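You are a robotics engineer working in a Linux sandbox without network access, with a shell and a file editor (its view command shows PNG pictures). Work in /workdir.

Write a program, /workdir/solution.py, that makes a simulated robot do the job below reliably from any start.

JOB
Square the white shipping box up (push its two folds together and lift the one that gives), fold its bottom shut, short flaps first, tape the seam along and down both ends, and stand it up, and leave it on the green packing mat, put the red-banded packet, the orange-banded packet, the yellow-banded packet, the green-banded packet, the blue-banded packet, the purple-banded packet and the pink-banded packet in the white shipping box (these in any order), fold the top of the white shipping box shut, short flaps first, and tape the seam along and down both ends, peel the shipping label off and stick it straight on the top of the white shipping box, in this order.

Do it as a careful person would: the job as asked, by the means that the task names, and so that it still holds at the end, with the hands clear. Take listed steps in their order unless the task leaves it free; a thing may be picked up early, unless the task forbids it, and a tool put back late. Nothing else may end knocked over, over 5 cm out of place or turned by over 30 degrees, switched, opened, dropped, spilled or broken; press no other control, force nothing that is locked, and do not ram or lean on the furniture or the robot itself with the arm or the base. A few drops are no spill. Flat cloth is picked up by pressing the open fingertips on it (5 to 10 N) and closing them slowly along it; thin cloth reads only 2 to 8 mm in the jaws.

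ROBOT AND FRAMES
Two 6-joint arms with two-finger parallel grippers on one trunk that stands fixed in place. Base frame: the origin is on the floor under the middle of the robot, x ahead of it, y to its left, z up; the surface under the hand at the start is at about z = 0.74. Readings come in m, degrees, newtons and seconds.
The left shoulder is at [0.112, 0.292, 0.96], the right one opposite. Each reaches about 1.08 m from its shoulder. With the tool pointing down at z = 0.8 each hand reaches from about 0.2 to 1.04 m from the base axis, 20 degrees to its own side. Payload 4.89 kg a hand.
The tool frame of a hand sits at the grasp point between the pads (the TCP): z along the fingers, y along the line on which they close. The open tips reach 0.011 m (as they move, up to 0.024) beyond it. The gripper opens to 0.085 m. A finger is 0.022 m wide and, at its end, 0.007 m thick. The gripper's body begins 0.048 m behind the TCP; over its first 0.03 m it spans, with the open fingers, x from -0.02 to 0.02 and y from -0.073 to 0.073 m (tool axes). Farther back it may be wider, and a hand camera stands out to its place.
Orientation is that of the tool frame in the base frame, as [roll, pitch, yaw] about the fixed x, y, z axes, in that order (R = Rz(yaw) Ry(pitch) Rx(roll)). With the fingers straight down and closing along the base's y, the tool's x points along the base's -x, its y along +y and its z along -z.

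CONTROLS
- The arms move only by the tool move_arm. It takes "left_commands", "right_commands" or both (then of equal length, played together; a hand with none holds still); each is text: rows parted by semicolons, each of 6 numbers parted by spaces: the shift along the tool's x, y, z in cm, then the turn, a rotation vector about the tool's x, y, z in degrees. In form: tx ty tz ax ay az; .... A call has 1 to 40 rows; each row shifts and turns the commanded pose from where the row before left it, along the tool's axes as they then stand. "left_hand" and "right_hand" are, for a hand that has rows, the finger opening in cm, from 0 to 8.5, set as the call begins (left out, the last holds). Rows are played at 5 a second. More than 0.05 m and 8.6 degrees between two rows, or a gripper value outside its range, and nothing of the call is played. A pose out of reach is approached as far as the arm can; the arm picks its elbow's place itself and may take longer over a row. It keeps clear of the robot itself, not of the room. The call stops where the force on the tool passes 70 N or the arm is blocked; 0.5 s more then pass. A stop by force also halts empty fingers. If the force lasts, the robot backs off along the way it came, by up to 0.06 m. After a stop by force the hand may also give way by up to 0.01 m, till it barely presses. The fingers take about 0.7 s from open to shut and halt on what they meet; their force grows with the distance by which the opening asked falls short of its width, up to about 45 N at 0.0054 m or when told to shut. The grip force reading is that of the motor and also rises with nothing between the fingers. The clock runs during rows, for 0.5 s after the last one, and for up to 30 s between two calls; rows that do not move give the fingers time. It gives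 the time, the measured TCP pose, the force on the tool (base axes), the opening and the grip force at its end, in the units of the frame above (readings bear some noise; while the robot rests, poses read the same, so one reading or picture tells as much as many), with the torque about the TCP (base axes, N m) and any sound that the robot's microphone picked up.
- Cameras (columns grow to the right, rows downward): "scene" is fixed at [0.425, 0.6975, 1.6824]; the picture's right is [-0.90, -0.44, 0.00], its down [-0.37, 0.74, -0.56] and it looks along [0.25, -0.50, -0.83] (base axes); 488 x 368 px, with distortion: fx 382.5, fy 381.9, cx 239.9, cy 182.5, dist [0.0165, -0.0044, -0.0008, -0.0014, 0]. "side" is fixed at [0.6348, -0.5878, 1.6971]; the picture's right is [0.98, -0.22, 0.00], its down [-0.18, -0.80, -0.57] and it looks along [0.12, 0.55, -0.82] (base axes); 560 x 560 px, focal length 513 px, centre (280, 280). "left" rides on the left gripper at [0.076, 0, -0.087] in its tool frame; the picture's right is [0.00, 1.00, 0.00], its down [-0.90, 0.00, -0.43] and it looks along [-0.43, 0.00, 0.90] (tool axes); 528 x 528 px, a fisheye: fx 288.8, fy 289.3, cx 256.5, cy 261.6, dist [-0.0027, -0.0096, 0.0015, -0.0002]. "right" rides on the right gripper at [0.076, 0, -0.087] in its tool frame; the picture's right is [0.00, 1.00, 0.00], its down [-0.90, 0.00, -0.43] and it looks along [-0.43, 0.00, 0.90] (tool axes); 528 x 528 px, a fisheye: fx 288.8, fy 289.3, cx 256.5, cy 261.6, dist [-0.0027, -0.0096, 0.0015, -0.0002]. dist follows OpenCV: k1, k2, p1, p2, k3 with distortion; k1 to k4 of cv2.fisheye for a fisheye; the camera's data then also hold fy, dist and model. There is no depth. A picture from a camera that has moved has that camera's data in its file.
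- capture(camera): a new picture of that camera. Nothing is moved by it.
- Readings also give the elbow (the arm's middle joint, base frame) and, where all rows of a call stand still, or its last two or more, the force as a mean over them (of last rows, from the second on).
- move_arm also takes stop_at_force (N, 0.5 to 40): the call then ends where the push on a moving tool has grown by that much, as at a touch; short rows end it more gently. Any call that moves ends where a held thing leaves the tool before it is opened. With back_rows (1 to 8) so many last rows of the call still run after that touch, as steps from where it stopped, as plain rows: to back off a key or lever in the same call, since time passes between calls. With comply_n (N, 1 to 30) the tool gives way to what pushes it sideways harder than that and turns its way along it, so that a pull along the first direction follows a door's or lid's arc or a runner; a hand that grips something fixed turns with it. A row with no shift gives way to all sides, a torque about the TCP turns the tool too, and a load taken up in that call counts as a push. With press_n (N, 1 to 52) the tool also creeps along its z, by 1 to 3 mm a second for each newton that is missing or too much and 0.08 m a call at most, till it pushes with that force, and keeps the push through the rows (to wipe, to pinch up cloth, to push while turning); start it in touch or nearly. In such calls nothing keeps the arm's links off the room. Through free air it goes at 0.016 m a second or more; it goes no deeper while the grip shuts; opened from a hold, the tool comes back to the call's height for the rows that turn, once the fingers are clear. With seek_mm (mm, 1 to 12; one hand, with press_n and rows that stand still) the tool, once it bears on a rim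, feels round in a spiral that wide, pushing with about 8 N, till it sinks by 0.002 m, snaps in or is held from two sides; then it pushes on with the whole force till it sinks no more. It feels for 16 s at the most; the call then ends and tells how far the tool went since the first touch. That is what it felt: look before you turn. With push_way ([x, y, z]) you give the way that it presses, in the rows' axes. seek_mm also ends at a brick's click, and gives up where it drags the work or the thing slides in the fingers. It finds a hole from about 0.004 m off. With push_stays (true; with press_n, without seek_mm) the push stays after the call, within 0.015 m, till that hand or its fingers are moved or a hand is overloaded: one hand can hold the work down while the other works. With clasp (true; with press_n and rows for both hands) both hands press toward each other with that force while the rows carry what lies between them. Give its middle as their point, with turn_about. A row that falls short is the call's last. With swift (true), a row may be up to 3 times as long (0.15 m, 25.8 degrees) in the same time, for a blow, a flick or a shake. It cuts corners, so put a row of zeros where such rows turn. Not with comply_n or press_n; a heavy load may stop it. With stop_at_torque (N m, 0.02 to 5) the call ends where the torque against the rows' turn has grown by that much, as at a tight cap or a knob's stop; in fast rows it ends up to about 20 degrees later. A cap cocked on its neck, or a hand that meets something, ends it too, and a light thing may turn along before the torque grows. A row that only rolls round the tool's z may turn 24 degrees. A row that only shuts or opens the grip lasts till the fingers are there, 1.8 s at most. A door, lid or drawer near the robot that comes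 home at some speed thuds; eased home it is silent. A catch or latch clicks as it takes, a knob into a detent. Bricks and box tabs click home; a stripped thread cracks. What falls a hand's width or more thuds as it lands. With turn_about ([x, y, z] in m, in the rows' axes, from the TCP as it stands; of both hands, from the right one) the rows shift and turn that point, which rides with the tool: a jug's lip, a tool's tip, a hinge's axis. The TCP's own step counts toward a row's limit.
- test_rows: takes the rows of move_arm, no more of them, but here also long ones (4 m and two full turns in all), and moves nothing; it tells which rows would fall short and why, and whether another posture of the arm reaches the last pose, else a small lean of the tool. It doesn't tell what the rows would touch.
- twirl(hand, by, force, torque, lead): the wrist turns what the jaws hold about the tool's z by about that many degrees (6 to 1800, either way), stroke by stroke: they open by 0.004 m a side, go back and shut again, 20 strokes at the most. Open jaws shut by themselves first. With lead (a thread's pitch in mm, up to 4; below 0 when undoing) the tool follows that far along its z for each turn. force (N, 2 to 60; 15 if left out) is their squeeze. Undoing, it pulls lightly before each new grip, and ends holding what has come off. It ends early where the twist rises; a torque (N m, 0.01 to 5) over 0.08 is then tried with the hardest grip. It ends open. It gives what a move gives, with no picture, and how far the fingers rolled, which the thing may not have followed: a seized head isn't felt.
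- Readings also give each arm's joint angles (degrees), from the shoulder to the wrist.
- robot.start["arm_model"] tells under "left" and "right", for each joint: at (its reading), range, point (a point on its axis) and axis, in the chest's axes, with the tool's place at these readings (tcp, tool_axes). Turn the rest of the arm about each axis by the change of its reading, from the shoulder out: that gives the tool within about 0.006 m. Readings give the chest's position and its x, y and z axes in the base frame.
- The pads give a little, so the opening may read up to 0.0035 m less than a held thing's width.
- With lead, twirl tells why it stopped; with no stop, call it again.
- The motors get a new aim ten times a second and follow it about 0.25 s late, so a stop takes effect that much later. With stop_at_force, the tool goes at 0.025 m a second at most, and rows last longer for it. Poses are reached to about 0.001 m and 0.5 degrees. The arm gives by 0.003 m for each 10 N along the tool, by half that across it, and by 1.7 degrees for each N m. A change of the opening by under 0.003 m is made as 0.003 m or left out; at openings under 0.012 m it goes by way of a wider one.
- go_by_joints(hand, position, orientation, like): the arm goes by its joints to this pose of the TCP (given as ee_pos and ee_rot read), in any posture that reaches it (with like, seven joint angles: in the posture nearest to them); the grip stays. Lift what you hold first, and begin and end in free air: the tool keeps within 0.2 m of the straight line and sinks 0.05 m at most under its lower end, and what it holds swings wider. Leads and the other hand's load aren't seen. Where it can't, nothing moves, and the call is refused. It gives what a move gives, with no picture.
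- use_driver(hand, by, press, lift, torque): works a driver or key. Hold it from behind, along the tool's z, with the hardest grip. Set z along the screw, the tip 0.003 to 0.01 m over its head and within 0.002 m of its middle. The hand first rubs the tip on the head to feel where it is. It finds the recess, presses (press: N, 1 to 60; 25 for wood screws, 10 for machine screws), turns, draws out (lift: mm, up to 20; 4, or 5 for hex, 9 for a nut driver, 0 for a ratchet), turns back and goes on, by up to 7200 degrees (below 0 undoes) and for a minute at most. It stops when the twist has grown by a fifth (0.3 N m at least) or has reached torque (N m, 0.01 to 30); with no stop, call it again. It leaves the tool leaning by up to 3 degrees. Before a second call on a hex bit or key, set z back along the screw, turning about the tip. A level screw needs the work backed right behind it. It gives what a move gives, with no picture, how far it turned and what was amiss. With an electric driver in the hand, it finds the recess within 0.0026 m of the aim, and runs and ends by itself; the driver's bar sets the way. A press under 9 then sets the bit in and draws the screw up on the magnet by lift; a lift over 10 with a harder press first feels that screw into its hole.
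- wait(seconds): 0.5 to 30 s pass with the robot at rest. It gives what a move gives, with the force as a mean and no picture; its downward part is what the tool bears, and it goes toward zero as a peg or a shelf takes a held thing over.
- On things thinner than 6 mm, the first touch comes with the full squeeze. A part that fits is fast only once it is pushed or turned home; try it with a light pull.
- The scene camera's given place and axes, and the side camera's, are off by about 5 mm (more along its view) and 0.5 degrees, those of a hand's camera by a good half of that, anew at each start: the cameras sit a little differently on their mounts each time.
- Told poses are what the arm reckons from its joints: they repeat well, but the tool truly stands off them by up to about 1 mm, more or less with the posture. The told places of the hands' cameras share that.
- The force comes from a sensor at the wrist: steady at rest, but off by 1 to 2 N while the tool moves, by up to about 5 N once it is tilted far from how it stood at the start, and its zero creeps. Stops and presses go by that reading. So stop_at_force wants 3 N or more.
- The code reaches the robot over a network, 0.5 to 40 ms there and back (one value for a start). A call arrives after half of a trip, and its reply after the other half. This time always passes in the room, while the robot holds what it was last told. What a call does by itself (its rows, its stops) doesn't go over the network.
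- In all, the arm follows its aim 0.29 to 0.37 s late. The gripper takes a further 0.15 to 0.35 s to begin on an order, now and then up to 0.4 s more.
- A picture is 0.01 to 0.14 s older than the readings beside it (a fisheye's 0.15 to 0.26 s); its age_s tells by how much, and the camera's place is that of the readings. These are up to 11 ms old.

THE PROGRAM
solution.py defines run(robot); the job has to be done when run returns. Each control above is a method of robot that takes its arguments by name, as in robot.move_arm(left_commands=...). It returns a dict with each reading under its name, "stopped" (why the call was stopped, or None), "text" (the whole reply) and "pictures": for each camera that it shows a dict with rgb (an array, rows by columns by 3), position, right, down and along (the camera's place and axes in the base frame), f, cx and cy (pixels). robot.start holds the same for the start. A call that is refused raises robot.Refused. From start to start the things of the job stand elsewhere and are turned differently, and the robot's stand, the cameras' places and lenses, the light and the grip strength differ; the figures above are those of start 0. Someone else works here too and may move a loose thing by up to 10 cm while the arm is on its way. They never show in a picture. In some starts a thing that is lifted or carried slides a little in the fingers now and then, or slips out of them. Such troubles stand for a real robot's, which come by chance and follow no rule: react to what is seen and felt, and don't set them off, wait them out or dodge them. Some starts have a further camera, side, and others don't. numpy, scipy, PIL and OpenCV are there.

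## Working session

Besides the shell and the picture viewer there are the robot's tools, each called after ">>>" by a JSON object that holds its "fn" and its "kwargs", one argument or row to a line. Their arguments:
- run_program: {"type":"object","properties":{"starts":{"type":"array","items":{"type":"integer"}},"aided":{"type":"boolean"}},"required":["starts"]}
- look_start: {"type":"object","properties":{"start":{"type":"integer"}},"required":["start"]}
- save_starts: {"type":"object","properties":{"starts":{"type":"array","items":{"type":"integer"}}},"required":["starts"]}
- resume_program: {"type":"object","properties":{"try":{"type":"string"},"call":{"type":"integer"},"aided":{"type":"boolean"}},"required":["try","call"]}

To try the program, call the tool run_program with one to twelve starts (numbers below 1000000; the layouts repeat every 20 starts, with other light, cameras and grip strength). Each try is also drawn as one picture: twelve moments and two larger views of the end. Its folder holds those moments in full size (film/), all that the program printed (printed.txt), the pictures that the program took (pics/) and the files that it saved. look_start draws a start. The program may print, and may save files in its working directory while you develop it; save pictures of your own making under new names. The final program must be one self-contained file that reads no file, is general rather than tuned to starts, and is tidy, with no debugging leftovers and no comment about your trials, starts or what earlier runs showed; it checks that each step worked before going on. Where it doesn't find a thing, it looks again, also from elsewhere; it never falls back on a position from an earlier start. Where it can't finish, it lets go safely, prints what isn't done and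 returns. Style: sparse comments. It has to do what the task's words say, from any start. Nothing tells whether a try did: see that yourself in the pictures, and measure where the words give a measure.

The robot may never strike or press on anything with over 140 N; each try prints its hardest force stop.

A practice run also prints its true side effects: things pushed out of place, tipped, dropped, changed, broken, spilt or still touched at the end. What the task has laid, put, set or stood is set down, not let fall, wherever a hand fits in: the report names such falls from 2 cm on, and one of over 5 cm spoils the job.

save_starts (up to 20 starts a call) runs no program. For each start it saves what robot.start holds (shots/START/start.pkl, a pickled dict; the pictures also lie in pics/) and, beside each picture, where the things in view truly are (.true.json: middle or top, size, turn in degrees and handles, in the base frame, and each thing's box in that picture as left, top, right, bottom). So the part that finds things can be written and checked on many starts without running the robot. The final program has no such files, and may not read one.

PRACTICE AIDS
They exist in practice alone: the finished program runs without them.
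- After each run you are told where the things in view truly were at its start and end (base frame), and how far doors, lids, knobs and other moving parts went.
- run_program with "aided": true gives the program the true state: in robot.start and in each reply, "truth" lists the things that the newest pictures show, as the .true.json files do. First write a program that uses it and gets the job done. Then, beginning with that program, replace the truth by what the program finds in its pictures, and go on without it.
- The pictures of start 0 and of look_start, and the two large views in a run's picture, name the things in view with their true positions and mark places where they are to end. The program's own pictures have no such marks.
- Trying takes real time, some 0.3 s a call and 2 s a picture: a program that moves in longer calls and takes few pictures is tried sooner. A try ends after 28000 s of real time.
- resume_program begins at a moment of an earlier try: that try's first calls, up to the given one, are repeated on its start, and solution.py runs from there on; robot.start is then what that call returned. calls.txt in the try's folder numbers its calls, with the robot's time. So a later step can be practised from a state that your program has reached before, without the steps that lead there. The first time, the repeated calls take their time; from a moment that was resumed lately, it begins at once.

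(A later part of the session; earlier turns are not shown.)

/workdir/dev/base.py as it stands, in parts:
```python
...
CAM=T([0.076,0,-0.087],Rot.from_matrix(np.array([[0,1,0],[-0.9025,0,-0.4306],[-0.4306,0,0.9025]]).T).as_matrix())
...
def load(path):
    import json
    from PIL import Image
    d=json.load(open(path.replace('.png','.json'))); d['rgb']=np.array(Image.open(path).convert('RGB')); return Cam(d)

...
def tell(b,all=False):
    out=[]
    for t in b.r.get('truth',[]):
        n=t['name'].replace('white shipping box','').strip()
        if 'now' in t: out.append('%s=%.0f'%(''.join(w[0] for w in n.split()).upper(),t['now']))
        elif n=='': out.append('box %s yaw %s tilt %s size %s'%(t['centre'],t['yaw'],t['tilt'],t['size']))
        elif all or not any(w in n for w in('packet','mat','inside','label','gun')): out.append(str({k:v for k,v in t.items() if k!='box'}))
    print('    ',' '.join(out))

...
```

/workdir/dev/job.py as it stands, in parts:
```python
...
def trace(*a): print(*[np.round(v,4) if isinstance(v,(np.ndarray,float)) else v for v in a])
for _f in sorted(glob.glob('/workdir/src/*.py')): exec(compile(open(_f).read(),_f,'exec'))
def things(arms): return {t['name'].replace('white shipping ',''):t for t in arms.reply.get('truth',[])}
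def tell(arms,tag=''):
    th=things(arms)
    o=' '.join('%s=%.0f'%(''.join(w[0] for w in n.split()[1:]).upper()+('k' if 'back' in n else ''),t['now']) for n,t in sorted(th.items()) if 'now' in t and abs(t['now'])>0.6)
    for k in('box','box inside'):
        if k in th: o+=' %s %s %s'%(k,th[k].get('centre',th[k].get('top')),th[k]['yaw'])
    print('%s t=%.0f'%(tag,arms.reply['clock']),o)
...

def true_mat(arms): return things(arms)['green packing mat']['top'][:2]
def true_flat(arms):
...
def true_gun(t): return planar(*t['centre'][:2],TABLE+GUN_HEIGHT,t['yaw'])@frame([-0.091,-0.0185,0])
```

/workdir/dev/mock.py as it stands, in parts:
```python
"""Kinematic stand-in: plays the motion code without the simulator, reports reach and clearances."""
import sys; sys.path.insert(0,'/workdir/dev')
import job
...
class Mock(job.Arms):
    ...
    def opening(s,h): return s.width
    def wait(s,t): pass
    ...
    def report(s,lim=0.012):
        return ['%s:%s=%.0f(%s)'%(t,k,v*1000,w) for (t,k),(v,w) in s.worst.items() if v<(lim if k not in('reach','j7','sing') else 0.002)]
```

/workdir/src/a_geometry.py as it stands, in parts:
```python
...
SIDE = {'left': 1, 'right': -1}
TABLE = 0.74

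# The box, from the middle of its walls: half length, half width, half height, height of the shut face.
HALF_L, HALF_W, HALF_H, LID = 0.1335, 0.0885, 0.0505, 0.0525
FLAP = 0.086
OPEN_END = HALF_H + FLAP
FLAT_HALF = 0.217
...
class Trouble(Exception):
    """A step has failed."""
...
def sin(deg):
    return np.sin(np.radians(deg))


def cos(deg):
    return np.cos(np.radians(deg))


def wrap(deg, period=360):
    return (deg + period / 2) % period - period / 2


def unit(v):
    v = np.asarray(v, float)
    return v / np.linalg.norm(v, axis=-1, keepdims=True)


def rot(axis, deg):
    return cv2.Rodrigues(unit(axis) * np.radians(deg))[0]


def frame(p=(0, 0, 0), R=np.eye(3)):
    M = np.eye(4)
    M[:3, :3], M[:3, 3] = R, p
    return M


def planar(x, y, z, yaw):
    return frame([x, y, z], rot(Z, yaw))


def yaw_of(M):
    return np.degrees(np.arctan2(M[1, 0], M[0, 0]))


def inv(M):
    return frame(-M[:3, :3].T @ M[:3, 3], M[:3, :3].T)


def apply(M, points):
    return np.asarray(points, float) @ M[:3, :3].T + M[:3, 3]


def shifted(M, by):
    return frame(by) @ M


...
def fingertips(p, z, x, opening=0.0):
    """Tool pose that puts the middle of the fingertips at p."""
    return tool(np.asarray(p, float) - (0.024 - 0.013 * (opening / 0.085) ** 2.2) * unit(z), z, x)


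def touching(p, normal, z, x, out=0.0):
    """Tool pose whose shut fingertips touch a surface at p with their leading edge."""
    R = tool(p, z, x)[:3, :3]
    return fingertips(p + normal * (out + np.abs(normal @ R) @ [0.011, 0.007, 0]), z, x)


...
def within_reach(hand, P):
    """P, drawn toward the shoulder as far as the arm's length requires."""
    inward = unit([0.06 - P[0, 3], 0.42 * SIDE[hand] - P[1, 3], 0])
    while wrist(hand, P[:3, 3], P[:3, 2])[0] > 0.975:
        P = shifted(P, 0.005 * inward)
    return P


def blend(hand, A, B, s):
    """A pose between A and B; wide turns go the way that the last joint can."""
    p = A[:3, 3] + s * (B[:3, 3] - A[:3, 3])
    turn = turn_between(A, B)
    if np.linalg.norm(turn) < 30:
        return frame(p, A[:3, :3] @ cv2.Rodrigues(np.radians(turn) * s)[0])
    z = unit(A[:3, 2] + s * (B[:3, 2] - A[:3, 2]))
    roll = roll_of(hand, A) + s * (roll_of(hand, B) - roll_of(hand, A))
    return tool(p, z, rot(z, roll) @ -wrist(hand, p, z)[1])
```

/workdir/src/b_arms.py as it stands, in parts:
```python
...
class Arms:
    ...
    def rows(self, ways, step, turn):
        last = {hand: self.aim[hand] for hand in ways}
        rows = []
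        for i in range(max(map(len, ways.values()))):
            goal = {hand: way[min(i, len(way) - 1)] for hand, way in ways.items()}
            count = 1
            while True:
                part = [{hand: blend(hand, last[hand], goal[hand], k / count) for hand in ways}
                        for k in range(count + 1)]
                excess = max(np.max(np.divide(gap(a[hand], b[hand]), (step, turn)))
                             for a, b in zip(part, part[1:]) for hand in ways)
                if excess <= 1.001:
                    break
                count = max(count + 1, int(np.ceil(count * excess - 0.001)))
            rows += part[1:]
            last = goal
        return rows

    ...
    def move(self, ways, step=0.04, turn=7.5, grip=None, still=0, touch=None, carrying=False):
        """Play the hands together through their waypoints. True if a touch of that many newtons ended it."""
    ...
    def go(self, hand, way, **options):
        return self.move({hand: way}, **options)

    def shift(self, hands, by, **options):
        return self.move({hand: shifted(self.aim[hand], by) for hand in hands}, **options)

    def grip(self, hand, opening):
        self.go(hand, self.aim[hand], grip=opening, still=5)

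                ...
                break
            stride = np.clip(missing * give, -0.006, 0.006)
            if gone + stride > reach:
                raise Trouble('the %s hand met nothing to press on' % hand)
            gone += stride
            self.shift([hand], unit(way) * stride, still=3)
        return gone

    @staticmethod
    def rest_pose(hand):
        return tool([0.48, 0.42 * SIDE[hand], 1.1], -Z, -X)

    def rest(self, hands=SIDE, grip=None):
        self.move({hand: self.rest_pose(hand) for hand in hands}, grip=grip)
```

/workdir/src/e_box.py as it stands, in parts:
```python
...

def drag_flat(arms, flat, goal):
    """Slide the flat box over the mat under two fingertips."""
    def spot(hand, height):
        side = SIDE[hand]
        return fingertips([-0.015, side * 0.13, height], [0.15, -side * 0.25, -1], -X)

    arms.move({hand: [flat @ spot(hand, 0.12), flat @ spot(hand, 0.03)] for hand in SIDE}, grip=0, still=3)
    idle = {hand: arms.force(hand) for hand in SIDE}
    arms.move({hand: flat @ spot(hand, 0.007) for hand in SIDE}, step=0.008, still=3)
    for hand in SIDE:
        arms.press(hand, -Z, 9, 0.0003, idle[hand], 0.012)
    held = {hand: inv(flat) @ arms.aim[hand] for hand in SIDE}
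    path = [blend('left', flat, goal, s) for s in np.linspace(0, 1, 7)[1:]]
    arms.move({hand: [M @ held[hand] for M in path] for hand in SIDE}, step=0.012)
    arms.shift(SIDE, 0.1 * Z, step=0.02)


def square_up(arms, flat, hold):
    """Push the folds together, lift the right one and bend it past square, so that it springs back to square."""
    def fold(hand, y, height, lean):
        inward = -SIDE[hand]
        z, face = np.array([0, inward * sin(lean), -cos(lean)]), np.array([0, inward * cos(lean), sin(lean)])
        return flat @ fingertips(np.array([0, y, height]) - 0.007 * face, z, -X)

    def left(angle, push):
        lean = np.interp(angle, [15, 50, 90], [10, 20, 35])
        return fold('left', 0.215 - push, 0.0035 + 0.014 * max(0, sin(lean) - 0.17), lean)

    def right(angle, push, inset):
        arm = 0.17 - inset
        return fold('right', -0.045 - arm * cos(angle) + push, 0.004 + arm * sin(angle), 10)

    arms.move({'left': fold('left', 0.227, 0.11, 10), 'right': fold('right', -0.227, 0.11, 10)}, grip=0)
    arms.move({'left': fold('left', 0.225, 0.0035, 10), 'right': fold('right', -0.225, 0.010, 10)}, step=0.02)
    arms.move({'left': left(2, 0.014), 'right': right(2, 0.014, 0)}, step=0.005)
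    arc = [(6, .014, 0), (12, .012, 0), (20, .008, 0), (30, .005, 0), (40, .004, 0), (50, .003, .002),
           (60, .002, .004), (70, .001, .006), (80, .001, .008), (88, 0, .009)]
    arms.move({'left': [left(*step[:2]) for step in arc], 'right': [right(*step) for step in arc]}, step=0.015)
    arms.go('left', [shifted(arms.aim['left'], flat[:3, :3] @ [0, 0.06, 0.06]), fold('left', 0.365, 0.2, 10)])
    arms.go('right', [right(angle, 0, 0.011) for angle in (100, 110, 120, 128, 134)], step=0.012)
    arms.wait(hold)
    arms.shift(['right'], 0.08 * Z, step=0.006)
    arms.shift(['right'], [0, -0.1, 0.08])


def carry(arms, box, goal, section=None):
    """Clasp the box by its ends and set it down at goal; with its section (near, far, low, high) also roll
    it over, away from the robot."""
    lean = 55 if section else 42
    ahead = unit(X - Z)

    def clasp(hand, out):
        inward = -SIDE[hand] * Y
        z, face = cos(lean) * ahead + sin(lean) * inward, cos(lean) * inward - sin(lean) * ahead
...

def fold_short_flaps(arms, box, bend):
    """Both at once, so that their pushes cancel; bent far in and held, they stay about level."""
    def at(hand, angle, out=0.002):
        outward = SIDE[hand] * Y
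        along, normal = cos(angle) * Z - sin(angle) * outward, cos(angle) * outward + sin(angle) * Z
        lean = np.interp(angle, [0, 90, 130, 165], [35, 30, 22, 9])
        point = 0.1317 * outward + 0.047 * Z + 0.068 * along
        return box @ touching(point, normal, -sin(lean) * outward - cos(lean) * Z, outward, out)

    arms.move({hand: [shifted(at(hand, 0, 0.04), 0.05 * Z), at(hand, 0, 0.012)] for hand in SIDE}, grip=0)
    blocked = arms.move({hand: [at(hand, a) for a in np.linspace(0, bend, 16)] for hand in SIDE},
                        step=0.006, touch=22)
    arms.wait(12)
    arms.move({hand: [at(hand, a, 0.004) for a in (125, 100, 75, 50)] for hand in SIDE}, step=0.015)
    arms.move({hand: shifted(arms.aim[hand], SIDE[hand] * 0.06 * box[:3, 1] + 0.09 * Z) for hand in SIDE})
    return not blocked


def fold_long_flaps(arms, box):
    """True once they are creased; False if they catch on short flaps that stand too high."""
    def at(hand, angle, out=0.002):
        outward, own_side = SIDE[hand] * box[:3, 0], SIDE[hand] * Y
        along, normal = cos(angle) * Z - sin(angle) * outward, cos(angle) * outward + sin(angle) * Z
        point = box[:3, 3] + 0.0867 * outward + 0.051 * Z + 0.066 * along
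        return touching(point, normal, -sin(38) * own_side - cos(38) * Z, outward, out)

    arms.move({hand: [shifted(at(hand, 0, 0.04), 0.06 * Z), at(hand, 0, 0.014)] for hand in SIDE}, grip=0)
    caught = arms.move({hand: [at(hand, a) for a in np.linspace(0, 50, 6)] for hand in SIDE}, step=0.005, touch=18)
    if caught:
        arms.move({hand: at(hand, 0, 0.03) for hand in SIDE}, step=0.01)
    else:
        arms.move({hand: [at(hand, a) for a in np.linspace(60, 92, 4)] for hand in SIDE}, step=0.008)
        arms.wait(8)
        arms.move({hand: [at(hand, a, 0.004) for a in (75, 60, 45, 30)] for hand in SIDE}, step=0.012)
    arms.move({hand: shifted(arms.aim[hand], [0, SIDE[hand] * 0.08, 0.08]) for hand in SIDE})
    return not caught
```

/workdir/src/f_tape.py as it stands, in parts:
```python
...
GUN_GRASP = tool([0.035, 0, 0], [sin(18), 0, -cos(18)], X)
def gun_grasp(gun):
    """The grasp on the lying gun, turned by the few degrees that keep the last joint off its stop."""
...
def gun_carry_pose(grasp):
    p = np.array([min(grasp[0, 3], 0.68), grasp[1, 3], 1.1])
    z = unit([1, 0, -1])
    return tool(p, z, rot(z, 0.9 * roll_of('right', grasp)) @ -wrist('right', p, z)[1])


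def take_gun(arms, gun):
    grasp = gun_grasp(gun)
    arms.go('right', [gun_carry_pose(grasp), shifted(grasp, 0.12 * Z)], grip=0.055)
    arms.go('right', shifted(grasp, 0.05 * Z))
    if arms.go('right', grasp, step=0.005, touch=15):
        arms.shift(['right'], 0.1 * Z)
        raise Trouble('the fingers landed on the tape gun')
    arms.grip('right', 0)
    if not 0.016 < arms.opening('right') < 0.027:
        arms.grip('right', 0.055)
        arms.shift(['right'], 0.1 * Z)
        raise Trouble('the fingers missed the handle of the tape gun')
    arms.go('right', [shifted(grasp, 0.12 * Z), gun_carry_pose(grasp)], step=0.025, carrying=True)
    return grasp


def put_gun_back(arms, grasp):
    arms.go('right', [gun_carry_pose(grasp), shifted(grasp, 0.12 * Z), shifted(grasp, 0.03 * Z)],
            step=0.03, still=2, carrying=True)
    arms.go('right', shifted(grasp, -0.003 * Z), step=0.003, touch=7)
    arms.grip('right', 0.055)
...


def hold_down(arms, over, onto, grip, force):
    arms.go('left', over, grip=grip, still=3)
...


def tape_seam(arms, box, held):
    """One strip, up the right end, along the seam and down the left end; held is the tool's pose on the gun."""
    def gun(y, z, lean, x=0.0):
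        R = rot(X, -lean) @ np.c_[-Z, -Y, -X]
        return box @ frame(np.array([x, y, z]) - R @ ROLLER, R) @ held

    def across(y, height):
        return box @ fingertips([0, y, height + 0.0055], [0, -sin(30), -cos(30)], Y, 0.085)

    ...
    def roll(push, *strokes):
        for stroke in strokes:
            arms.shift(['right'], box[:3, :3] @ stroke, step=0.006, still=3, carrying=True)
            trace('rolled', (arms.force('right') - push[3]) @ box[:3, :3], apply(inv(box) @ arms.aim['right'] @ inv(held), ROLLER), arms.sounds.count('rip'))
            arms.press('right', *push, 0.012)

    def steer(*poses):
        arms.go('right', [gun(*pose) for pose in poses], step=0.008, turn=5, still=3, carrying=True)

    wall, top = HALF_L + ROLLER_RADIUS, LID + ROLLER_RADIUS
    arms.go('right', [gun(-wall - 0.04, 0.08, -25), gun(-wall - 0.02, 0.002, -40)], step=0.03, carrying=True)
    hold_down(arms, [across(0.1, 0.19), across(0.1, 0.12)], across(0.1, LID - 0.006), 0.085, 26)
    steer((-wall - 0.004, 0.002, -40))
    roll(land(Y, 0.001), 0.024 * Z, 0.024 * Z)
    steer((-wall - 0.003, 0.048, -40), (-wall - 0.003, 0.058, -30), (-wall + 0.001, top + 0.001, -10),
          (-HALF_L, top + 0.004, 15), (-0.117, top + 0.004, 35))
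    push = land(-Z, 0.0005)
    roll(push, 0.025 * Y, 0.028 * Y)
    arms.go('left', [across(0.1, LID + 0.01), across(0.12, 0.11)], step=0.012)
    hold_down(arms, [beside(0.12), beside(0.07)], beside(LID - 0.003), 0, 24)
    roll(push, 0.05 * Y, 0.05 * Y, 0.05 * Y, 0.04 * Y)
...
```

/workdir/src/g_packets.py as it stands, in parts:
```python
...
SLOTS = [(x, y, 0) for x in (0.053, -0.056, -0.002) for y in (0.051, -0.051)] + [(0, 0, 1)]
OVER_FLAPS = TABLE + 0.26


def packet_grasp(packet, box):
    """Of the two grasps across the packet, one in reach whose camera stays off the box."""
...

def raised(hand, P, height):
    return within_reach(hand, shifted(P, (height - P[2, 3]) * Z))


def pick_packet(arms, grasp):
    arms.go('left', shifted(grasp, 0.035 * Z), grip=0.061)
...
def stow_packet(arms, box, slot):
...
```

```bash
cd /workdir && cat > src/c_views.py <<'E'
# ---------------------------------------------------------------- pictures

CAMERA = frame([0.076, 0, -0.087], rot(Y, -25.5) @ rot(Z, 90))


def looking(hand, eye, target, up):
    """Tool pose whose camera looks from eye at target, or from as near to eye as the arm reaches."""
    eye = np.array(eye, float)
    for _ in range(4):
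        z = unit(target - eye)
        x = unit(np.cross(z, up))
        pose = frame(eye, np.c_[x, np.cross(z, x), z]) @ inv(CAMERA)
        eye += (within_reach(hand, pose) - pose)[:3, 3]
    return within_reach(hand, pose)


class View:
    """A picture of a hand's fisheye camera, taken with open fingers."""

    def __init__(self, picture, balance=1.0):
        self.rgb = picture['rgb'].astype(np.float32) * np.float32(balance)
        self.eye = np.array(picture['position'])
        self.axes = Rotation.from_matrix(np.c_[picture['right'], picture['down'], picture['along']]).as_matrix()
        self.focal = np.array([picture['f'], picture.get('fy', picture['f'])])
        self.centre = np.array([picture['cx'], picture['cy']])
        self.dist = picture.get('dist', [0, 0, 0, 0])

    def sample(self, points):
        """The colours at a grid of points, and where these are in sight."""
        q = (points - self.eye) @ self.axes
        off = np.hypot(q[..., 0], q[..., 1]) + 1e-9
        angle = np.arctan2(off, q[..., 2])
        uv = q[..., :2] * (angle * np.polyval([*self.dist[::-1], 1], angle ** 2) / off)[..., None]
        pixels = (uv * self.focal + self.centre).astype(np.float32)
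        fingers = (uv[..., 1] > 0.56) | (uv[..., 1] > 0.11) & (abs(uv[..., 0]) > 0.19)
        seen = ~fingers & (angle < 0.93) & np.all((pixels > 1) & (pixels < len(self.rgb) - 2), axis=-1)
        return cv2.remap(self.rgb, pixels[..., 0], pixels[..., 1], cv2.INTER_LINEAR), seen


def grid(plane, half_x, half_y, step):
    x, y = np.meshgrid(np.arange(-half_x, half_x, step), np.arange(-half_y, half_y, step), indexing='ij')
    return apply(plane, np.dstack([x, y, 0 * x]))


# ---------------------------------------------------------------- shapes, as lists of convex parts

def block(xs, ys, zs):
    return np.array([[x, y, z] for x in xs for y in ys for z in zs])


def standing(depth, short, long):
    """The box with its upper flaps at these angles; depth is from the middle of its walls to the table."""
    parts = [block((-HALF_W, HALF_W), (-HALF_L, HALF_L), (-depth, HALF_H))]
    for turn, out, half, angle in ((0, HALF_W, 0.13, long), (90, HALF_L, 0.085, short)):
        flap = apply(frame([out, 0, HALF_H], rot(Y, -angle)), block((-0.003, 0), (-half, half), (0, FLAP)))
        parts += [flap @ rot(Z, turn), flap @ rot(Z, turn + 180)]
    return parts


def lying(far):
    return [block((-OPEN_END, far), (-HALF_L, HALF_L), (-HALF_W, HALF_W))]


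MAT = [block((-0.1725, 0.1725), (-0.235, 0.235), [0])]
FLAT = [block((-OPEN_END, OPEN_END), (-FLAT_HALF, FLAT_HALF), (0, 0.006))]
LABEL = [block((-0.06, 0.06), (-0.046, 0.046), [0])]
LABEL_HEIGHT = TABLE + 0.075


E
cat > src/d_eyes.py <<'E'
# ---------------------------------------------------------------- finding things

class Eyes:
    def __init__(self, arms):
        self.arms = arms
        self.balance = {hand: np.ones(3) for hand in SIDE}
        self.mat = None

    def views(self, hands):
        return [View(self.arms.robot.capture(camera=hand)['pictures'][hand], self.balance[hand]) for hand in hands]

    def look(self, poses):
        self.arms.travel(poses, grip=0.085, still=3)
        return self.views(poses)

    def look_down(self, target, height, spread=0.22, back=0.03):
        """Both cameras on the target, each from its own side."""
        return self.look({hand: looking(hand, target + [-back, side * spread, height], target - side * 0.05 * Y, side * Y)
                          for hand, side in SIDE.items()})


E
cat > src/h_label.py <<'E'
# ---------------------------------------------------------------- the label

def pinch(label, x, height, pitch):
    """The right hand's pose for holding the label's near end by its faces."""
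    return label @ fingertips([x, 0, height], [cos(pitch), 0, -sin(pitch)], Y)


def peel_label(arms, label):
    arms.travel({'right': pinch(label, -0.11, 0.12, 22)}, grip=0.022)
    arms.go('right', pinch(label, -0.085, 0.008, 22), step=0.025, still=2)
    if arms.go('right', pinch(label, -0.046, 0.004, 22), step=0.005, touch=5):
        arms.go('right', [pinch(label, -0.1, 0.008, 22), pinch(label, -0.11, 0.12, 22)], step=0.02)
        raise Trouble('the fingers ran into the label feeder')
    arms.grip('right', 0)
    arms.go('right', [pinch(label, -0.045, 0.025, 22), pinch(label, -0.035, 0.07, 26), pinch(label, -0.03, 0.15, 35)],
            step=0.006)


def dab(arms, label, x, y=0.0):
    def finger(height):
        return touching(apply(label, [x, y, height]), Z, label[:3, :3] @ [-sin(20), 0, -cos(20)], -X)

    hold_down(arms, finger(0.012), finger(0), 0, 8)


def lay_label(arms, spot):
    """Lay the far end down first, pin it with the left hand, let go and press the rest on."""
    def held(height):
        return pinch(spot, 0.06 - np.sqrt(0.105 ** 2 - height ** 2), height, 35)

    arms.go('right', [shifted(held(0.085), 0.04 * Z), held(0.085)], step=0.02, still=3)
    arms.go('right', [held(height) for height in (0.07, 0.055, 0.04, 0.028, 0.017)], step=0.005, still=2)
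    trace('laid', things(arms).get('shipping label'))
    arms.travel({'left': fingertips(apply(spot, [0.06, 0, 0.08]), spot[:3, :3] @ [-sin(20), 0, -cos(20)], -X)}, grip=0)
    for x in (0.048, 0.024, 0):
        dab(arms, spot, x)
        if x:
            arms.shift(['left'], 0.012 * Z)
    trace('pinned', things(arms).get('shipping label'))
    arms.grip('right', 0.018)
    arms.go('right', [pinch(spot, -0.09, 0.017, 35), pinch(spot, -0.14, 0.1, 35)], step=0.006)
    trace('let go', things(arms).get('shipping label'))
    for x in (-0.024, -0.048):
        arms.shift(['left'], 0.025 * Z)
        dab(arms, spot, x)
    arms.shift(['left'], 0.1 * Z)


E
python3 - <<'E'
p='/workdir/src/b_arms.py'
s=open(p).read()
s=s.replace('''    @staticmethod
    def rest_pose''','''    def travel(self, goals, **options):
        """Through free air: hands that are low rise first, and come down last."""
        ways = {hand: [raised(hand, self.aim[hand], CLEAR), raised(hand, goal, CLEAR), goal]
                for hand, goal in goals.items()}
        self.move(ways, **options)

    @staticmethod
    def rest_pose''')
s=s.replace("self.move({hand: self.rest_pose(hand) for hand in hands}, grip=grip)","self.travel({hand: self.rest_pose(hand) for hand in hands}, grip=grip)")
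s=s.replace("""            count = 1
            while True:""","""            if rows and all(np.allclose(last[hand], goal[hand]) for hand in ways):
                continue
            count = 1
            while True:""")
open(p,'w').write(s)
p='/workdir/src/a_geometry.py'
s=open(p).read()
s=s.replace('''def blend(hand''','''def raised(hand, P, height):
    return within_reach(hand, shifted(P, (height - P[2, 3]) * Z)) if P[2, 3] < height else P


def blend(hand''').replace("TABLE = 0.74\n","TABLE = 0.74\nCLEAR = TABLE + 0.27\n")
open(p,'w').write(s)
p='/workdir/src/g_packets.py'
s=open(p).read()
s=s.replace('''def raised(hand, P, height):
    return within_reach(hand, shifted(P, (height - P[2, 3]) * Z))


''','').replace("OVER_FLAPS = TABLE + 0.26\n","").replace("OVER_FLAPS","CLEAR").replace("lying","laid")
open(p,'w').write(s)
E
python3 -c "
import sys; sys.path.insert(0,'dev')
from job import *
from base import CAM
print(np.abs(CAM-CAMERA).max())"; ls runs/036_start0/pics | head; cat runs/036_start0/pics/007_left.json | head -c 700
```

```text
0.00010556622587520881
000_left.json
000_left.png
000_right.json
000_right.png
000_scene.json
000_scene.png
000_side.json
000_side.png
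007_left.json
007_left.png
{"position": [0.7199, -0.1486, 0.928], "right": [0.9936, 0.113, 0.0008], "down": [0.0279, -0.2526, 0.9671], "along": [0.1095, -0.9609, -0.2542], "f": 288.8, "cx": 256.5, "cy": 261.6, "fy": 289.3, "dist": [-0.0027, -0.0096, 0.0015, -0.0002], "model": "fisheye", "age_s": 0.239}
```

```bash
cd /workdir && python3 - <<'E'
p='/workdir/src/e_box.py'
s=open(p).read()
a=s.index('def carry('); b=s.index('def fold_short_flaps')
s=s[:a]+'''def carry(arms, box, goal, confirm, rolling=None):
    """Clasp the box by its ends and set it down at goal; given its shape, also roll it over, away from the robot."""
    lean = 48 if rolling else 42
    ahead = unit(X - Z)

    def clasp(hand, out):
        inward = -SIDE[hand] * Y
        z, face = cos(lean) * ahead + sin(lean) * inward, cos(lean) * inward - sin(lean) * ahead
        return fingertips(-inward * (HALF_L + out) - 0.02 * ahead - 0.011 * face, z, face, 0.05)

    def let_go(across):
        arms.shift(SIDE, -0.014 * Z, step=0.002, touch=3)
        arms.move({hand: shifted(arms.aim[hand], side * 0.04 * across) for hand, side in SIDE.items()}, step=0.01)
        arms.move({hand: within_reach(hand, shifted(arms.aim[hand], side * 0.02 * across + 0.15 * Z))
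                   for hand, side in SIDE.items()})

    arms.travel({hand: within_reach(hand, shifted(box @ clasp(hand, 0.045), 0.13 * Z)) for hand in SIDE},
                grip=0.05, still=3)
    confirm()
    arms.descend({hand: box @ clasp(hand, 0.025) for hand in SIDE})
    idle = {hand: arms.force(hand) for hand in SIDE}
    arms.move({hand: box @ clasp(hand, -0.005) for hand in SIDE}, step=0.008, still=3)
    squeeze = np.mean([side * (arms.force(hand) - idle[hand]) @ box[:3, 1] for hand, side in SIDE.items()])
    trace('squeeze', squeeze)
    if squeeze < 6:
        arms.move({hand: box @ clasp(hand, 0.04) for hand in SIDE})
        raise Trouble('the hands did not find the ends of the box')

    path = []
    for s in np.linspace(0, 1, 16):
        R = rot(Z, yaw_of(box) + s * (yaw_of(goal) - yaw_of(box))) @ rot(Y, 90 * s if rolling else 0)
        p = box[:3, 3] + s * (goal[:3, 3] - box[:3, 3])
        if rolling:
            p[2] = TABLE - np.min(np.vstack(rolling) @ R[2])
        path.append(frame(p + 0.008 * Z, R))
    arms.move({hand: [M @ clasp(hand, -0.005) for M in path] for hand in SIDE}, step=0.02, turn=6.1, still=2)
    let_go(goal[:3, 1])


'''+s[b:]
s=s.replace("def drag_flat(arms, flat, goal):","def drag_flat(arms, flat, goal, confirm):")
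s=s.replace("""    arms.move({hand: [flat @ spot(hand, 0.12), flat @ spot(hand, 0.03)] for hand in SIDE}, grip=0, still=3)
""","""    arms.travel({hand: flat @ spot(hand, 0.12) for hand in SIDE}, grip=0, still=3)
    confirm()
    arms.move({hand: flat @ spot(hand, 0.03) for hand in SIDE}, still=3)
""")
s=s.replace("def square_up(arms, flat, hold):","def square_up(arms, flat, confirm):").replace("arms.wait(hold)","arms.wait(12)")
s=s.replace("""    arms.move({'left': fold('left', 0.227, 0.11, 10), 'right': fold('right', -0.227, 0.11, 10)}, grip=0)
    arms.move({'left': fold('left', 0.225, 0.0035, 10), 'right': fold('right', -0.225, 0.010, 10)}, step=0.02)
""","""    arms.travel({'left': fold('left', 0.225, 0.1, 10), 'right': fold('right', -0.225, 0.1, 10)}, grip=0, still=3)
    confirm()
    arms.descend({'left': fold('left', 0.224, 0.0035, 10), 'right': fold('right', -0.224, 0.010, 10)})
""")
s=s.replace("def fold_short_flaps(arms, box, bend):","def fold_short_flaps(arms, box, bend, confirm):")
s=s.replace("""    arms.move({hand: [shifted(at(hand, 0, 0.04), 0.05 * Z), at(hand, 0, 0.012)] for hand in SIDE}, grip=0)
    blocked = arms.move({hand: [at(hand, a) for a in np.linspace(0, bend, 16)] for hand in SIDE},
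                        step=0.006, touch=22)
""","""    arms.travel({hand: shifted(at(hand, 0, 0.04), 0.07 * Z) for hand in SIDE}, grip=0, still=3)
    confirm()
    arms.move({hand: at(hand, 0, 0.012) for hand in SIDE}, step=0.02)
    blocked = arms.move({hand: [at(hand, a) for a in np.linspace(0, bend, 16)] for hand in SIDE},
                        step=0.006, touch=22)
""")
s=s.replace("def fold_long_flaps(arms, box):","def fold_long_flaps(arms, box, confirm):")
s=s.replace("""    arms.move({hand: [shifted(at(hand, 0, 0.04), 0.06 * Z), at(hand, 0, 0.014)] for hand in SIDE}, grip=0)
""","""    arms.travel({hand: within_reach(hand, shifted(at(hand, 0, 0.04), 0.08 * Z)) for hand in SIDE}, grip=0, still=3)
    confirm()
    arms.move({hand: at(hand, 0, 0.014) for hand in SIDE}, step=0.02)
""")
open(p,'w').write(s)

p='/workdir/src/b_arms.py'
s=open(p).read()
s=s.replace('''    @staticmethod
    def rest_pose''','''    def lower(self, goals, touch, step=0.005, **options):
        """A guarded move. True if it got there; a touch counts only when it comes again at the same place."""
        def left():
            return max(gap(self.aim[hand], goal)[0] for hand, goal in goals.items())

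        best = np.inf
        while self.move(goals, step=step, touch=touch, **options):
            if left() > best - 0.003:
                return False
            best = left()
        return True

    def descend(self, goals, touch=10):
        if not self.lower(goals, touch, still=2):
            raise Trouble('a hand met something on its way down')

    def back_off(self):
        self.move({hand: within_reach(hand, shifted(self.aim[hand] @ frame(-0.03 * Z), 0.05 * Z)) for hand in SIDE},
                  step=0.015)

    @staticmethod
    def rest_pose''')
open(p,'w').write(s)

p='/workdir/src/c_views.py'
s=open(p).read()
s=s.replace('''    """A picture of a hand's fisheye camera, taken with open fingers."""

    def __init__(self, picture, balance=1.0):
''','''    """A picture of a hand's fisheye camera."""

    def __init__(self, picture, balance, opening):
        self.between_fingers = 0.19 - 3 * (0.085 - opening)
''').replace("(abs(uv[..., 0]) > 0.19)","(abs(uv[..., 0]) > self.between_fingers)")
open(p,'w').write(s)
E
cat > src/d_eyes.py <<'E'
# ---------------------------------------------------------------- finding things

class Eyes:
    def __init__(self, arms):
        self.arms = arms
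        self.balance = {hand: np.ones(3) for hand in SIDE}
        self.mat = None

    def views(self, hands):
        return [View(self.arms.robot.capture(camera=hand)['pictures'][hand], self.balance[hand],
                     self.arms.opening(hand)) for hand in hands]

    def look(self, poses):
        self.arms.travel(poses, grip=0.085, still=3)
        return self.views(poses)

    def look_down(self, target, height, spread=0.22, back=0.03, hands=SIDE):
        """The cameras on the target, each from its own side."""
        return self.look({hand: looking(hand, target + [-back, SIDE[hand] * spread, height],
                                        target - SIDE[hand] * 0.2 * spread * Y, SIDE[hand] * Y) for hand in hands})


E
cat > src/z_job.py <<'E'
# ---------------------------------------------------------------- the job

def placed(shape, x, y, yaw):
    return planar(x, y, TABLE - np.vstack(shape)[:, 2].min(), yaw)


class Job:
    def __init__(self, robot):
        self.arms = Arms(robot)
        self.eyes = Eyes(self.arms)
        self.shape, self.box = FLAT, None

    def spot(self, shape, dx, dy, yaw=0):
        return placed(shape, self.eyes.mat[0, 3] + dx, self.eyes.mat[1, 3] + dy, yaw)

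    def confirm(self):
        self.eyes.confirm_box(self.shape, self.box)

    def advance(self, action, shape, expected, done=lambda: True):
        """Act until the box is seen in that shape."""
        for _ in range(4):
            try:
                action()
            except Trouble as trouble:
                print('Trying again:', trouble)
                self.arms.back_off()
            self.shape, self.box = self.eyes.find_box([(shape, expected), (self.shape, self.box)])
            if self.shape is shape and done():
                return
        raise Trouble('the box did not come into shape')

    def is_at(self, goal, distance=0.02, turn=5):
        return np.all(np.less(gap(self.box, goal), (distance, turn)))

    def bring(self, dx, dy, yaw):
        goal = self.spot(self.shape, dx, dy, yaw)
        if not self.is_at(goal):
            self.advance(lambda: carry(self.arms, self.box, goal, self.confirm), self.shape, goal,
                         lambda: self.is_at(goal))

    def roll_over(self, shape, dx, dy):
        goal = self.spot(shape, dx, dy)
        self.advance(lambda: carry(self.arms, self.box, goal, self.confirm, self.shape), shape, goal)

    def toward_middle(self):
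        return np.clip(-self.eyes.mat[1, 3], -0.04, 0.04)

    def square(self):
        self.box = self.eyes.survey()
        goal = self.spot(FLAT, -0.06, -0.005)
        if not self.is_at(goal, 0.008, 3):
            self.advance(lambda: drag_flat(self.arms, self.box, goal, self.confirm), FLAT, goal,
                         lambda: self.is_at(goal, 0.012, 4))
        tube = lying(OPEN_END)
        self.advance(lambda: square_up(self.arms, self.box, self.confirm), tube, self.spot(tube, -0.06, 0.088))
        self.roll_over(standing(OPEN_END, 0, 0), -0.06, self.toward_middle())

    def fold(self, depth, bend):
        self.advance(lambda: fold_short_flaps(self.arms, self.box, bend, self.confirm), standing(depth, 88, 0), self.box)
        self.bring(-0.06, self.toward_middle(), TAPING_YAW)
        self.advance(lambda: fold_long_flaps(self.arms, self.box, self.confirm), standing(depth, 90, 50), self.box)

    def tape(self, depth):
        grasp = take_gun(self.arms, self.eyes.find_gun(), self.eyes.confirm_gun)
        tape_seam(self.arms, self.box, GUN_GRASP, lambda: self.eyes.confirm_box(self.shape, self.box, ['left']))
        put_gun_back(self.arms, grasp)
        self.shape, self.box = self.eyes.find_box([(standing(depth, 90, 90), self.box)])
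        self.eyes.taped(self.box)

    def stand_up(self):
        self.bring(-0.07, 0.02, 0)
        self.roll_over(lying(LID), -0.04, 0.03)
        self.roll_over(standing(LID, 0, 0), -0.06, 0.025)
        self.bring(-0.06, 0, 0)

    def pack(self):
        self.arms.rest(['right'])
        packets = self.eyes.find_packets()
        for name, slot in zip(sorted(packets, key=lambda name: packets[name][0, 3]), SLOTS):
            grasp = packet_grasp(packets[name], self.box)
            self.arms.travel({'left': shifted(grasp, 0.1 * Z)}, grip=0.061, still=3)
            packet = self.eyes.close_look(name, packets[name])
            pick_packet(self.arms, packet_grasp(packet, self.box))
            stow_packet(self.arms, self.box, slot)
        self.eyes.look_into(self.box)
        self.shape, self.box = self.eyes.find_box([(self.shape, self.box)])

    def label(self):
        self.bring(-0.04, 0, 0)
        peel_label(self.arms, self.eyes.find_label())
        lay_label(self.arms, self.box @ planar(0.036, 0, LID, 90))
        self.eyes.check_label(self.box)

    def steps(self):
        return [('square the box up', self.square),
                ('fold its bottom shut', lambda: self.fold(OPEN_END, 147)),
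                ('tape its bottom', lambda: self.tape(OPEN_END)),
                ('stand it up', self.stand_up),
                ('put the packets in', self.pack),
                ('fold its top shut', lambda: self.fold(LID, 144)),
                ('tape its top', lambda: self.tape(LID)),
                ('stick the label on', self.label)]


E
python3 - <<'E'
p='/workdir/src/f_tape.py'
s=open(p).read()
s=s.replace('''def take_gun(arms, gun):
    grasp = gun_grasp(gun)
    arms.go('right', [gun_carry_pose(grasp), shifted(grasp, 0.12 * Z)], grip=0.055)
    arms.go('right', shifted(grasp, 0.05 * Z))
''','''def take_gun(arms, gun, refine):
    grasp = gun_grasp(gun)
    arms.travel({'left': arms.rest_pose('left'), 'right': gun_carry_pose(grasp)})
    arms.go('right', shifted(grasp, 0.12 * Z), grip=0.085, still=3)
    grasp = gun_grasp(refine(gun))
    arms.go('right', shifted(grasp, 0.05 * Z), grip=0.055, still=2)
''')
s=s.replace("def tape_seam(arms, box, held):","def tape_seam(arms, box, held, confirm):")
s=s.replace("""    arms.go('right', [gun(-wall - 0.04, 0.08, -25), gun(-wall - 0.02, 0.002, -40)], step=0.03, carrying=True)
    hold_down(arms, [across(0.1, 0.19), across(0.1, 0.12)], across(0.1, LID - 0.006), 0.085, 26)
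""","""    arms.go('right', gun(-wall - 0.04, 0.08, -25), step=0.03, carrying=True)
    arms.travel({'left': across(0.1, 0.19)}, grip=0.085, still=3)
    confirm()
    hold_down(arms, across(0.1, 0.12), across(0.1, LID - 0.006), 0.085, 26)
    arms.go('right', gun(-wall - 0.02, 0.002, -40), step=0.02, carrying=True)
""")
s=s.replace("""            trace('rolled', (arms.force('right') - push[3]) @ box[:3, :3], apply(inv(box) @ arms.aim['right'] @ inv(held), ROLLER), arms.sounds.count('rip'))
""","")
open(p,'w').write(s)
E
cat > dev/truth_eyes.py <<'E'
"""Eyes that take the real pictures but answer from the true state, and log both."""
import job,pickle
from job import *
class TruthEyes(job.Eyes):
    def __init__(s,arms): super().__init__(arms); s.log=[]; s.n=0; s.known={}
    def views(s,hands):
        s.truth={}; s.ids=[]
        for h in hands:
            r=s.arms.robot.capture(camera=h); s.ids.append((s.n,h,s.arms.opening(h))); s.n+=1
            s.truth.update({t['name'].replace('white shipping ',''):t for t in r.get('truth',[])})
        s.known.update(s.truth)
    def rec(s,kind,**k):
        s.log.append(dict(kind=kind,ids=s.ids,truth=s.truth,mat=s.mat,**k)); pickle.dump(s.log,open('log.pkl','wb'))
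    def tbox(s,shape):
        t=s.truth.get('box inside')
        if t is None: print('no truth for box'); return None
        M=placed(shape,*t['top'][:2],wrap(t['yaw']+90,180))
        if shape is FLAT: return M@frame([0.045,-0.085,0])
        if len(shape)==1: return M@frame([0.045 if shape[0][:,0].max()>0.1 else -0.045,0,0])
        return M
    def survey(s):
        s.look_down(np.array([0.77,0,TABLE]),0.48,back=0.08)
        s.mat=planar(*s.truth['green packing mat']['top'][:2],TABLE,0); b=s.tbox(FLAT); s.rec('survey',shape=FLAT,pose=b); return b
    def find_box(s,cands):
        shape,g=cands[0]; top=g[2,3]+np.vstack(shape)[:,2].max()
        s.look_down(np.array([*g[:2,3],top]),np.interp(top-TABLE,[0,0.19],[0.42,0.29]))
        b=s.tbox(shape); s.rec('box',cands=cands,shape=shape,pose=b)
        print('box t=%.0f'%s.arms.reply['clock'],(b-g)[:2,3].round(3),round(yaw_of(b)-yaw_of(g)),' '.join('%s=%.0f'%(''.join(w[0] for w in n.split()[1:]),t['now']) for n,t in sorted(s.truth.items()) if 'now' in t and abs(t['now'])>2 and abs(t['now']-90)>2))
        return shape,b
    def confirm_box(s,shape,box,hands=SIDE):
        s.views(hands); b=s.tbox(shape); s.rec('confirm',shape=shape,guess=box,pose=b)
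        if b is not None and gap(b,box)[0]>0.01: raise Trouble('MOVED %s'%(b-box)[:2,3])
    def find_gun(s):
        s.arms.rest(['left'])
        s.look_down(apply(s.mat,[0.02,-0.31,0.04]),0.36,0.04,0.05,['right']); s.rec('gun')
        if 'blue tape gun' not in s.truth: s.views(['side','scene']) if 0 else None
        return true_gun(s.truth['blue tape gun']) if 'blue tape gun' in s.truth else s.seen_gun()
    def confirm_gun(s,gun):
        s.views(['right']); s.rec('gun2',guess=gun); return true_gun(s.truth['blue tape gun']) if 'blue tape gun' in s.truth else gun
    def taped(s,box):
        s.look_down(box[:3,3]+LID*Z,0.2,0.3); s.rec('tape',pose=box)
    def find_packets(s):
        s.look_down(apply(s.mat,[0.03,0.39,0]),0.42,0.04,0.06,['left']); s.rec('packets')
        return {n:planar(*t['centre'][:2],TABLE,t['yaw']) for n,t in s.truth.items() if 'packet' in n}
    def close_look(s,name,guess):
        s.views(['left']); s.rec('packet',name=name,guess=guess); t=s.truth[name]; p=planar(*t['centre'][:2],TABLE,t['yaw'])
        if gap(p,guess)[0]>0.01: print('MOVED',name,(p-guess)[:2,3])
        return p
    def look_into(s,box):
        s.look_down(box[:3,3],0.36,0.02,0.0,['left']); s.rec('into',pose=box)
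    def find_label(s):
        s.arms.rest(['left'])
        s.look_down(apply(s.mat,[0.05,-0.47,0.075]),0.3,0.04,0.08,['right']); s.rec('label')
        t=s.truth['shipping label']; return planar(*t['centre'][:2],LABEL_HEIGHT,t['yaw']+90)
    def check_label(s,box):
        s.look_down(box[:3,3]+LID*Z,0.3); s.rec('labelled',pose=box); t=s.truth.get('shipping label'); print(t and (apply(inv(box),t['centre']),t['yaw'],t['tilt'],t['foot_top_z']))
E
cat > /tmp/t.py <<'E'
import sys; sys.path.insert(0,'/workdir/dev')
from mock import *
import json,glob
job.trace=lambda *a:None
job.things=lambda a:{}
class Fake(job.Eyes):
    def views(s,h): pass
    def survey(s): s.look_down(np.array([0.77,0,TABLE]),0.48,back=0.08); t=s.T['white shipping box']; return planar(*t['centre'][:2],TABLE,t['yaw']+90)@frame([0,-0.085,0])
    def find_box(s,c):
        shape,g=c[0]; top=g[2,3]+np.vstack(shape)[:,2].max()
        s.look_down(np.array([*g[:2,3],top]),np.interp(top-TABLE,[0,0.19],[0.42,0.29])); return c[0]
    def confirm_box(s,*a): pass
    def find_gun(s): s.arms.rest(['left']); s.look_down(apply(s.mat,[0.02,-0.31,0.04]),0.36,0.04,0.05,['right']); return s.mat@frame([-0.078,-0.327,GUN_HEIGHT])
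    def confirm_gun(s,g): return g
    def taped(s,box): s.look_down(box[:3,3]+LID*Z,0.2,0.3)
    def find_packets(s):
        s.arms.width=0.043; s.look_down(apply(s.mat,[0.03,0.39,0]),0.42,0.04,0.06,['left'])
        P={n:planar(*t['centre'][:2],TABLE,t['yaw']) for n,t in s.T.items() if 'packet' in n}
        for p in P.values(): p[0,3]=min(p[0,3],0.9)
        return P
    def close_look(s,n,g): return g
    def look_into(s,box): s.arms.width=0.022; s.look_down(box[:3,3],0.36,0.02,0.0,['left'])
    def find_label(s): s.arms.rest(['left']); s.look_down(apply(s.mat,[0.05,-0.47,0.075]),0.3,0.04,0.08,['right']); t=s.T['shipping label']; return planar(*t['centre'][:2],LABEL_HEIGHT,t['yaw']+90)
    def check_label(s,b): pass
class M2(Mock):
    def force(s,h): s.ticks+=1; return SIDE[h]*np.array([-5,10.,0])*s.n
    def move(s,*a,**k): s.n+=1; return super().move(*a,**k)
for st in map(int,sys.argv[1:]):
    T={}
    for f in glob.glob(f'/workdir/shots/{st}/pics/*.true.json'):
        for t in json.load(open(f))['things']: T[t['name']]=t
    mat=T['green packing mat']['top'][:2]
    J=Job.__new__(Job); J.arms=a=M2(mat); J.eyes=Fake(a); J.eyes.T=T; J.eyes.mat=planar(*mat,TABLE,0); J.shape=FLAT
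    def wrapfn(name):
        f=orig[name]
        def g(*x,**k):
            a.tag=a.step+'/'+name
            if name=='tape_seam': a.gun=GUN_GRASP
            r=f(*x,**k); a.gun=None; a.tag=a.step; return r
        setattr(job,name,g)
    if 'orig' not in globals(): orig={n:getattr(job,n) for n in 'carry drag_flat square_up fold_short_flaps fold_long_flaps take_gun tape_seam put_gun_back pick_packet stow_packet peel_label lay_label'.split()}
    for n in orig: wrapfn(n)
    for (name,f),short in zip(J.steps(),'sq fb tb up pk ft tt lb'.split()):
        a.step=a.tag=short; f()
    print(st,mat,' '.join(a.report(0.006)))
E
cp /tmp/t.py dev/mockrun.py; time python3 dev/mockrun.py 0 7 8 18
```

```text
0 [0.748, 0.05] sq/square_up:gun=-11(right fin) sq/square_up:packets=-6(left fin) tb/take_gun:feeder=-2(right kn) tb/put_gun_back:feeder=-4(right kn) up/carry:gun=0(right kn) ft/carry:gun=-16(right kn) tt/take_gun:feeder=-2(right kn) tt/put_gun_back:feeder=-4(right kn) lb/carry:gun=-10(right kn)
7 [0.848, 0.05] sq/square_up:gun=-11(right fin) sq/square_up:packets=-6(left fin) tb/take_gun:feeder=-2(right kn) tb/put_gun_back:feeder=-4(right kn) up/carry:reach=-11(right) up/carry:gun=0(right kn) pk/stow_packet:reach=-0(left) ft/carry:gun=-16(right kn) tt/take_gun:feeder=-2(right kn) tt/put_gun_back:feeder=-4(right kn) lb/carry:gun=-10(right kn)
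8 [0.698, -0.1] sq/square_up:gun=-11(right fin) sq/square_up:packets=-6(left fin) tb/take_gun:feeder=-4(right kn) tb/put_gun_back:feeder=-6(right kn) up/carry:gun=0(right kn) tt/take_gun:feeder=-4(right kn) tt/put_gun_back:feeder=-6(right kn)
18 [0.698, 0.1] sq/drag_flat:gun=2(right kn) sq/square_up:gun=-11(right fin) sq/square_up:packets=-6(left fin) tb/take_gun:feeder=-4(right kn) tb/put_gun_back:feeder=-5(right kn) up/carry:gun=0(right kn) ft/carry:gun=-16(right kn) tt/take_gun:feeder=-4(right kn) tt/put_gun_back:feeder=-5(right kn) lb/carry:gun=-10(right kn)
real	0m25.863s
user	0m24.283s
sys	0m0.378s
```

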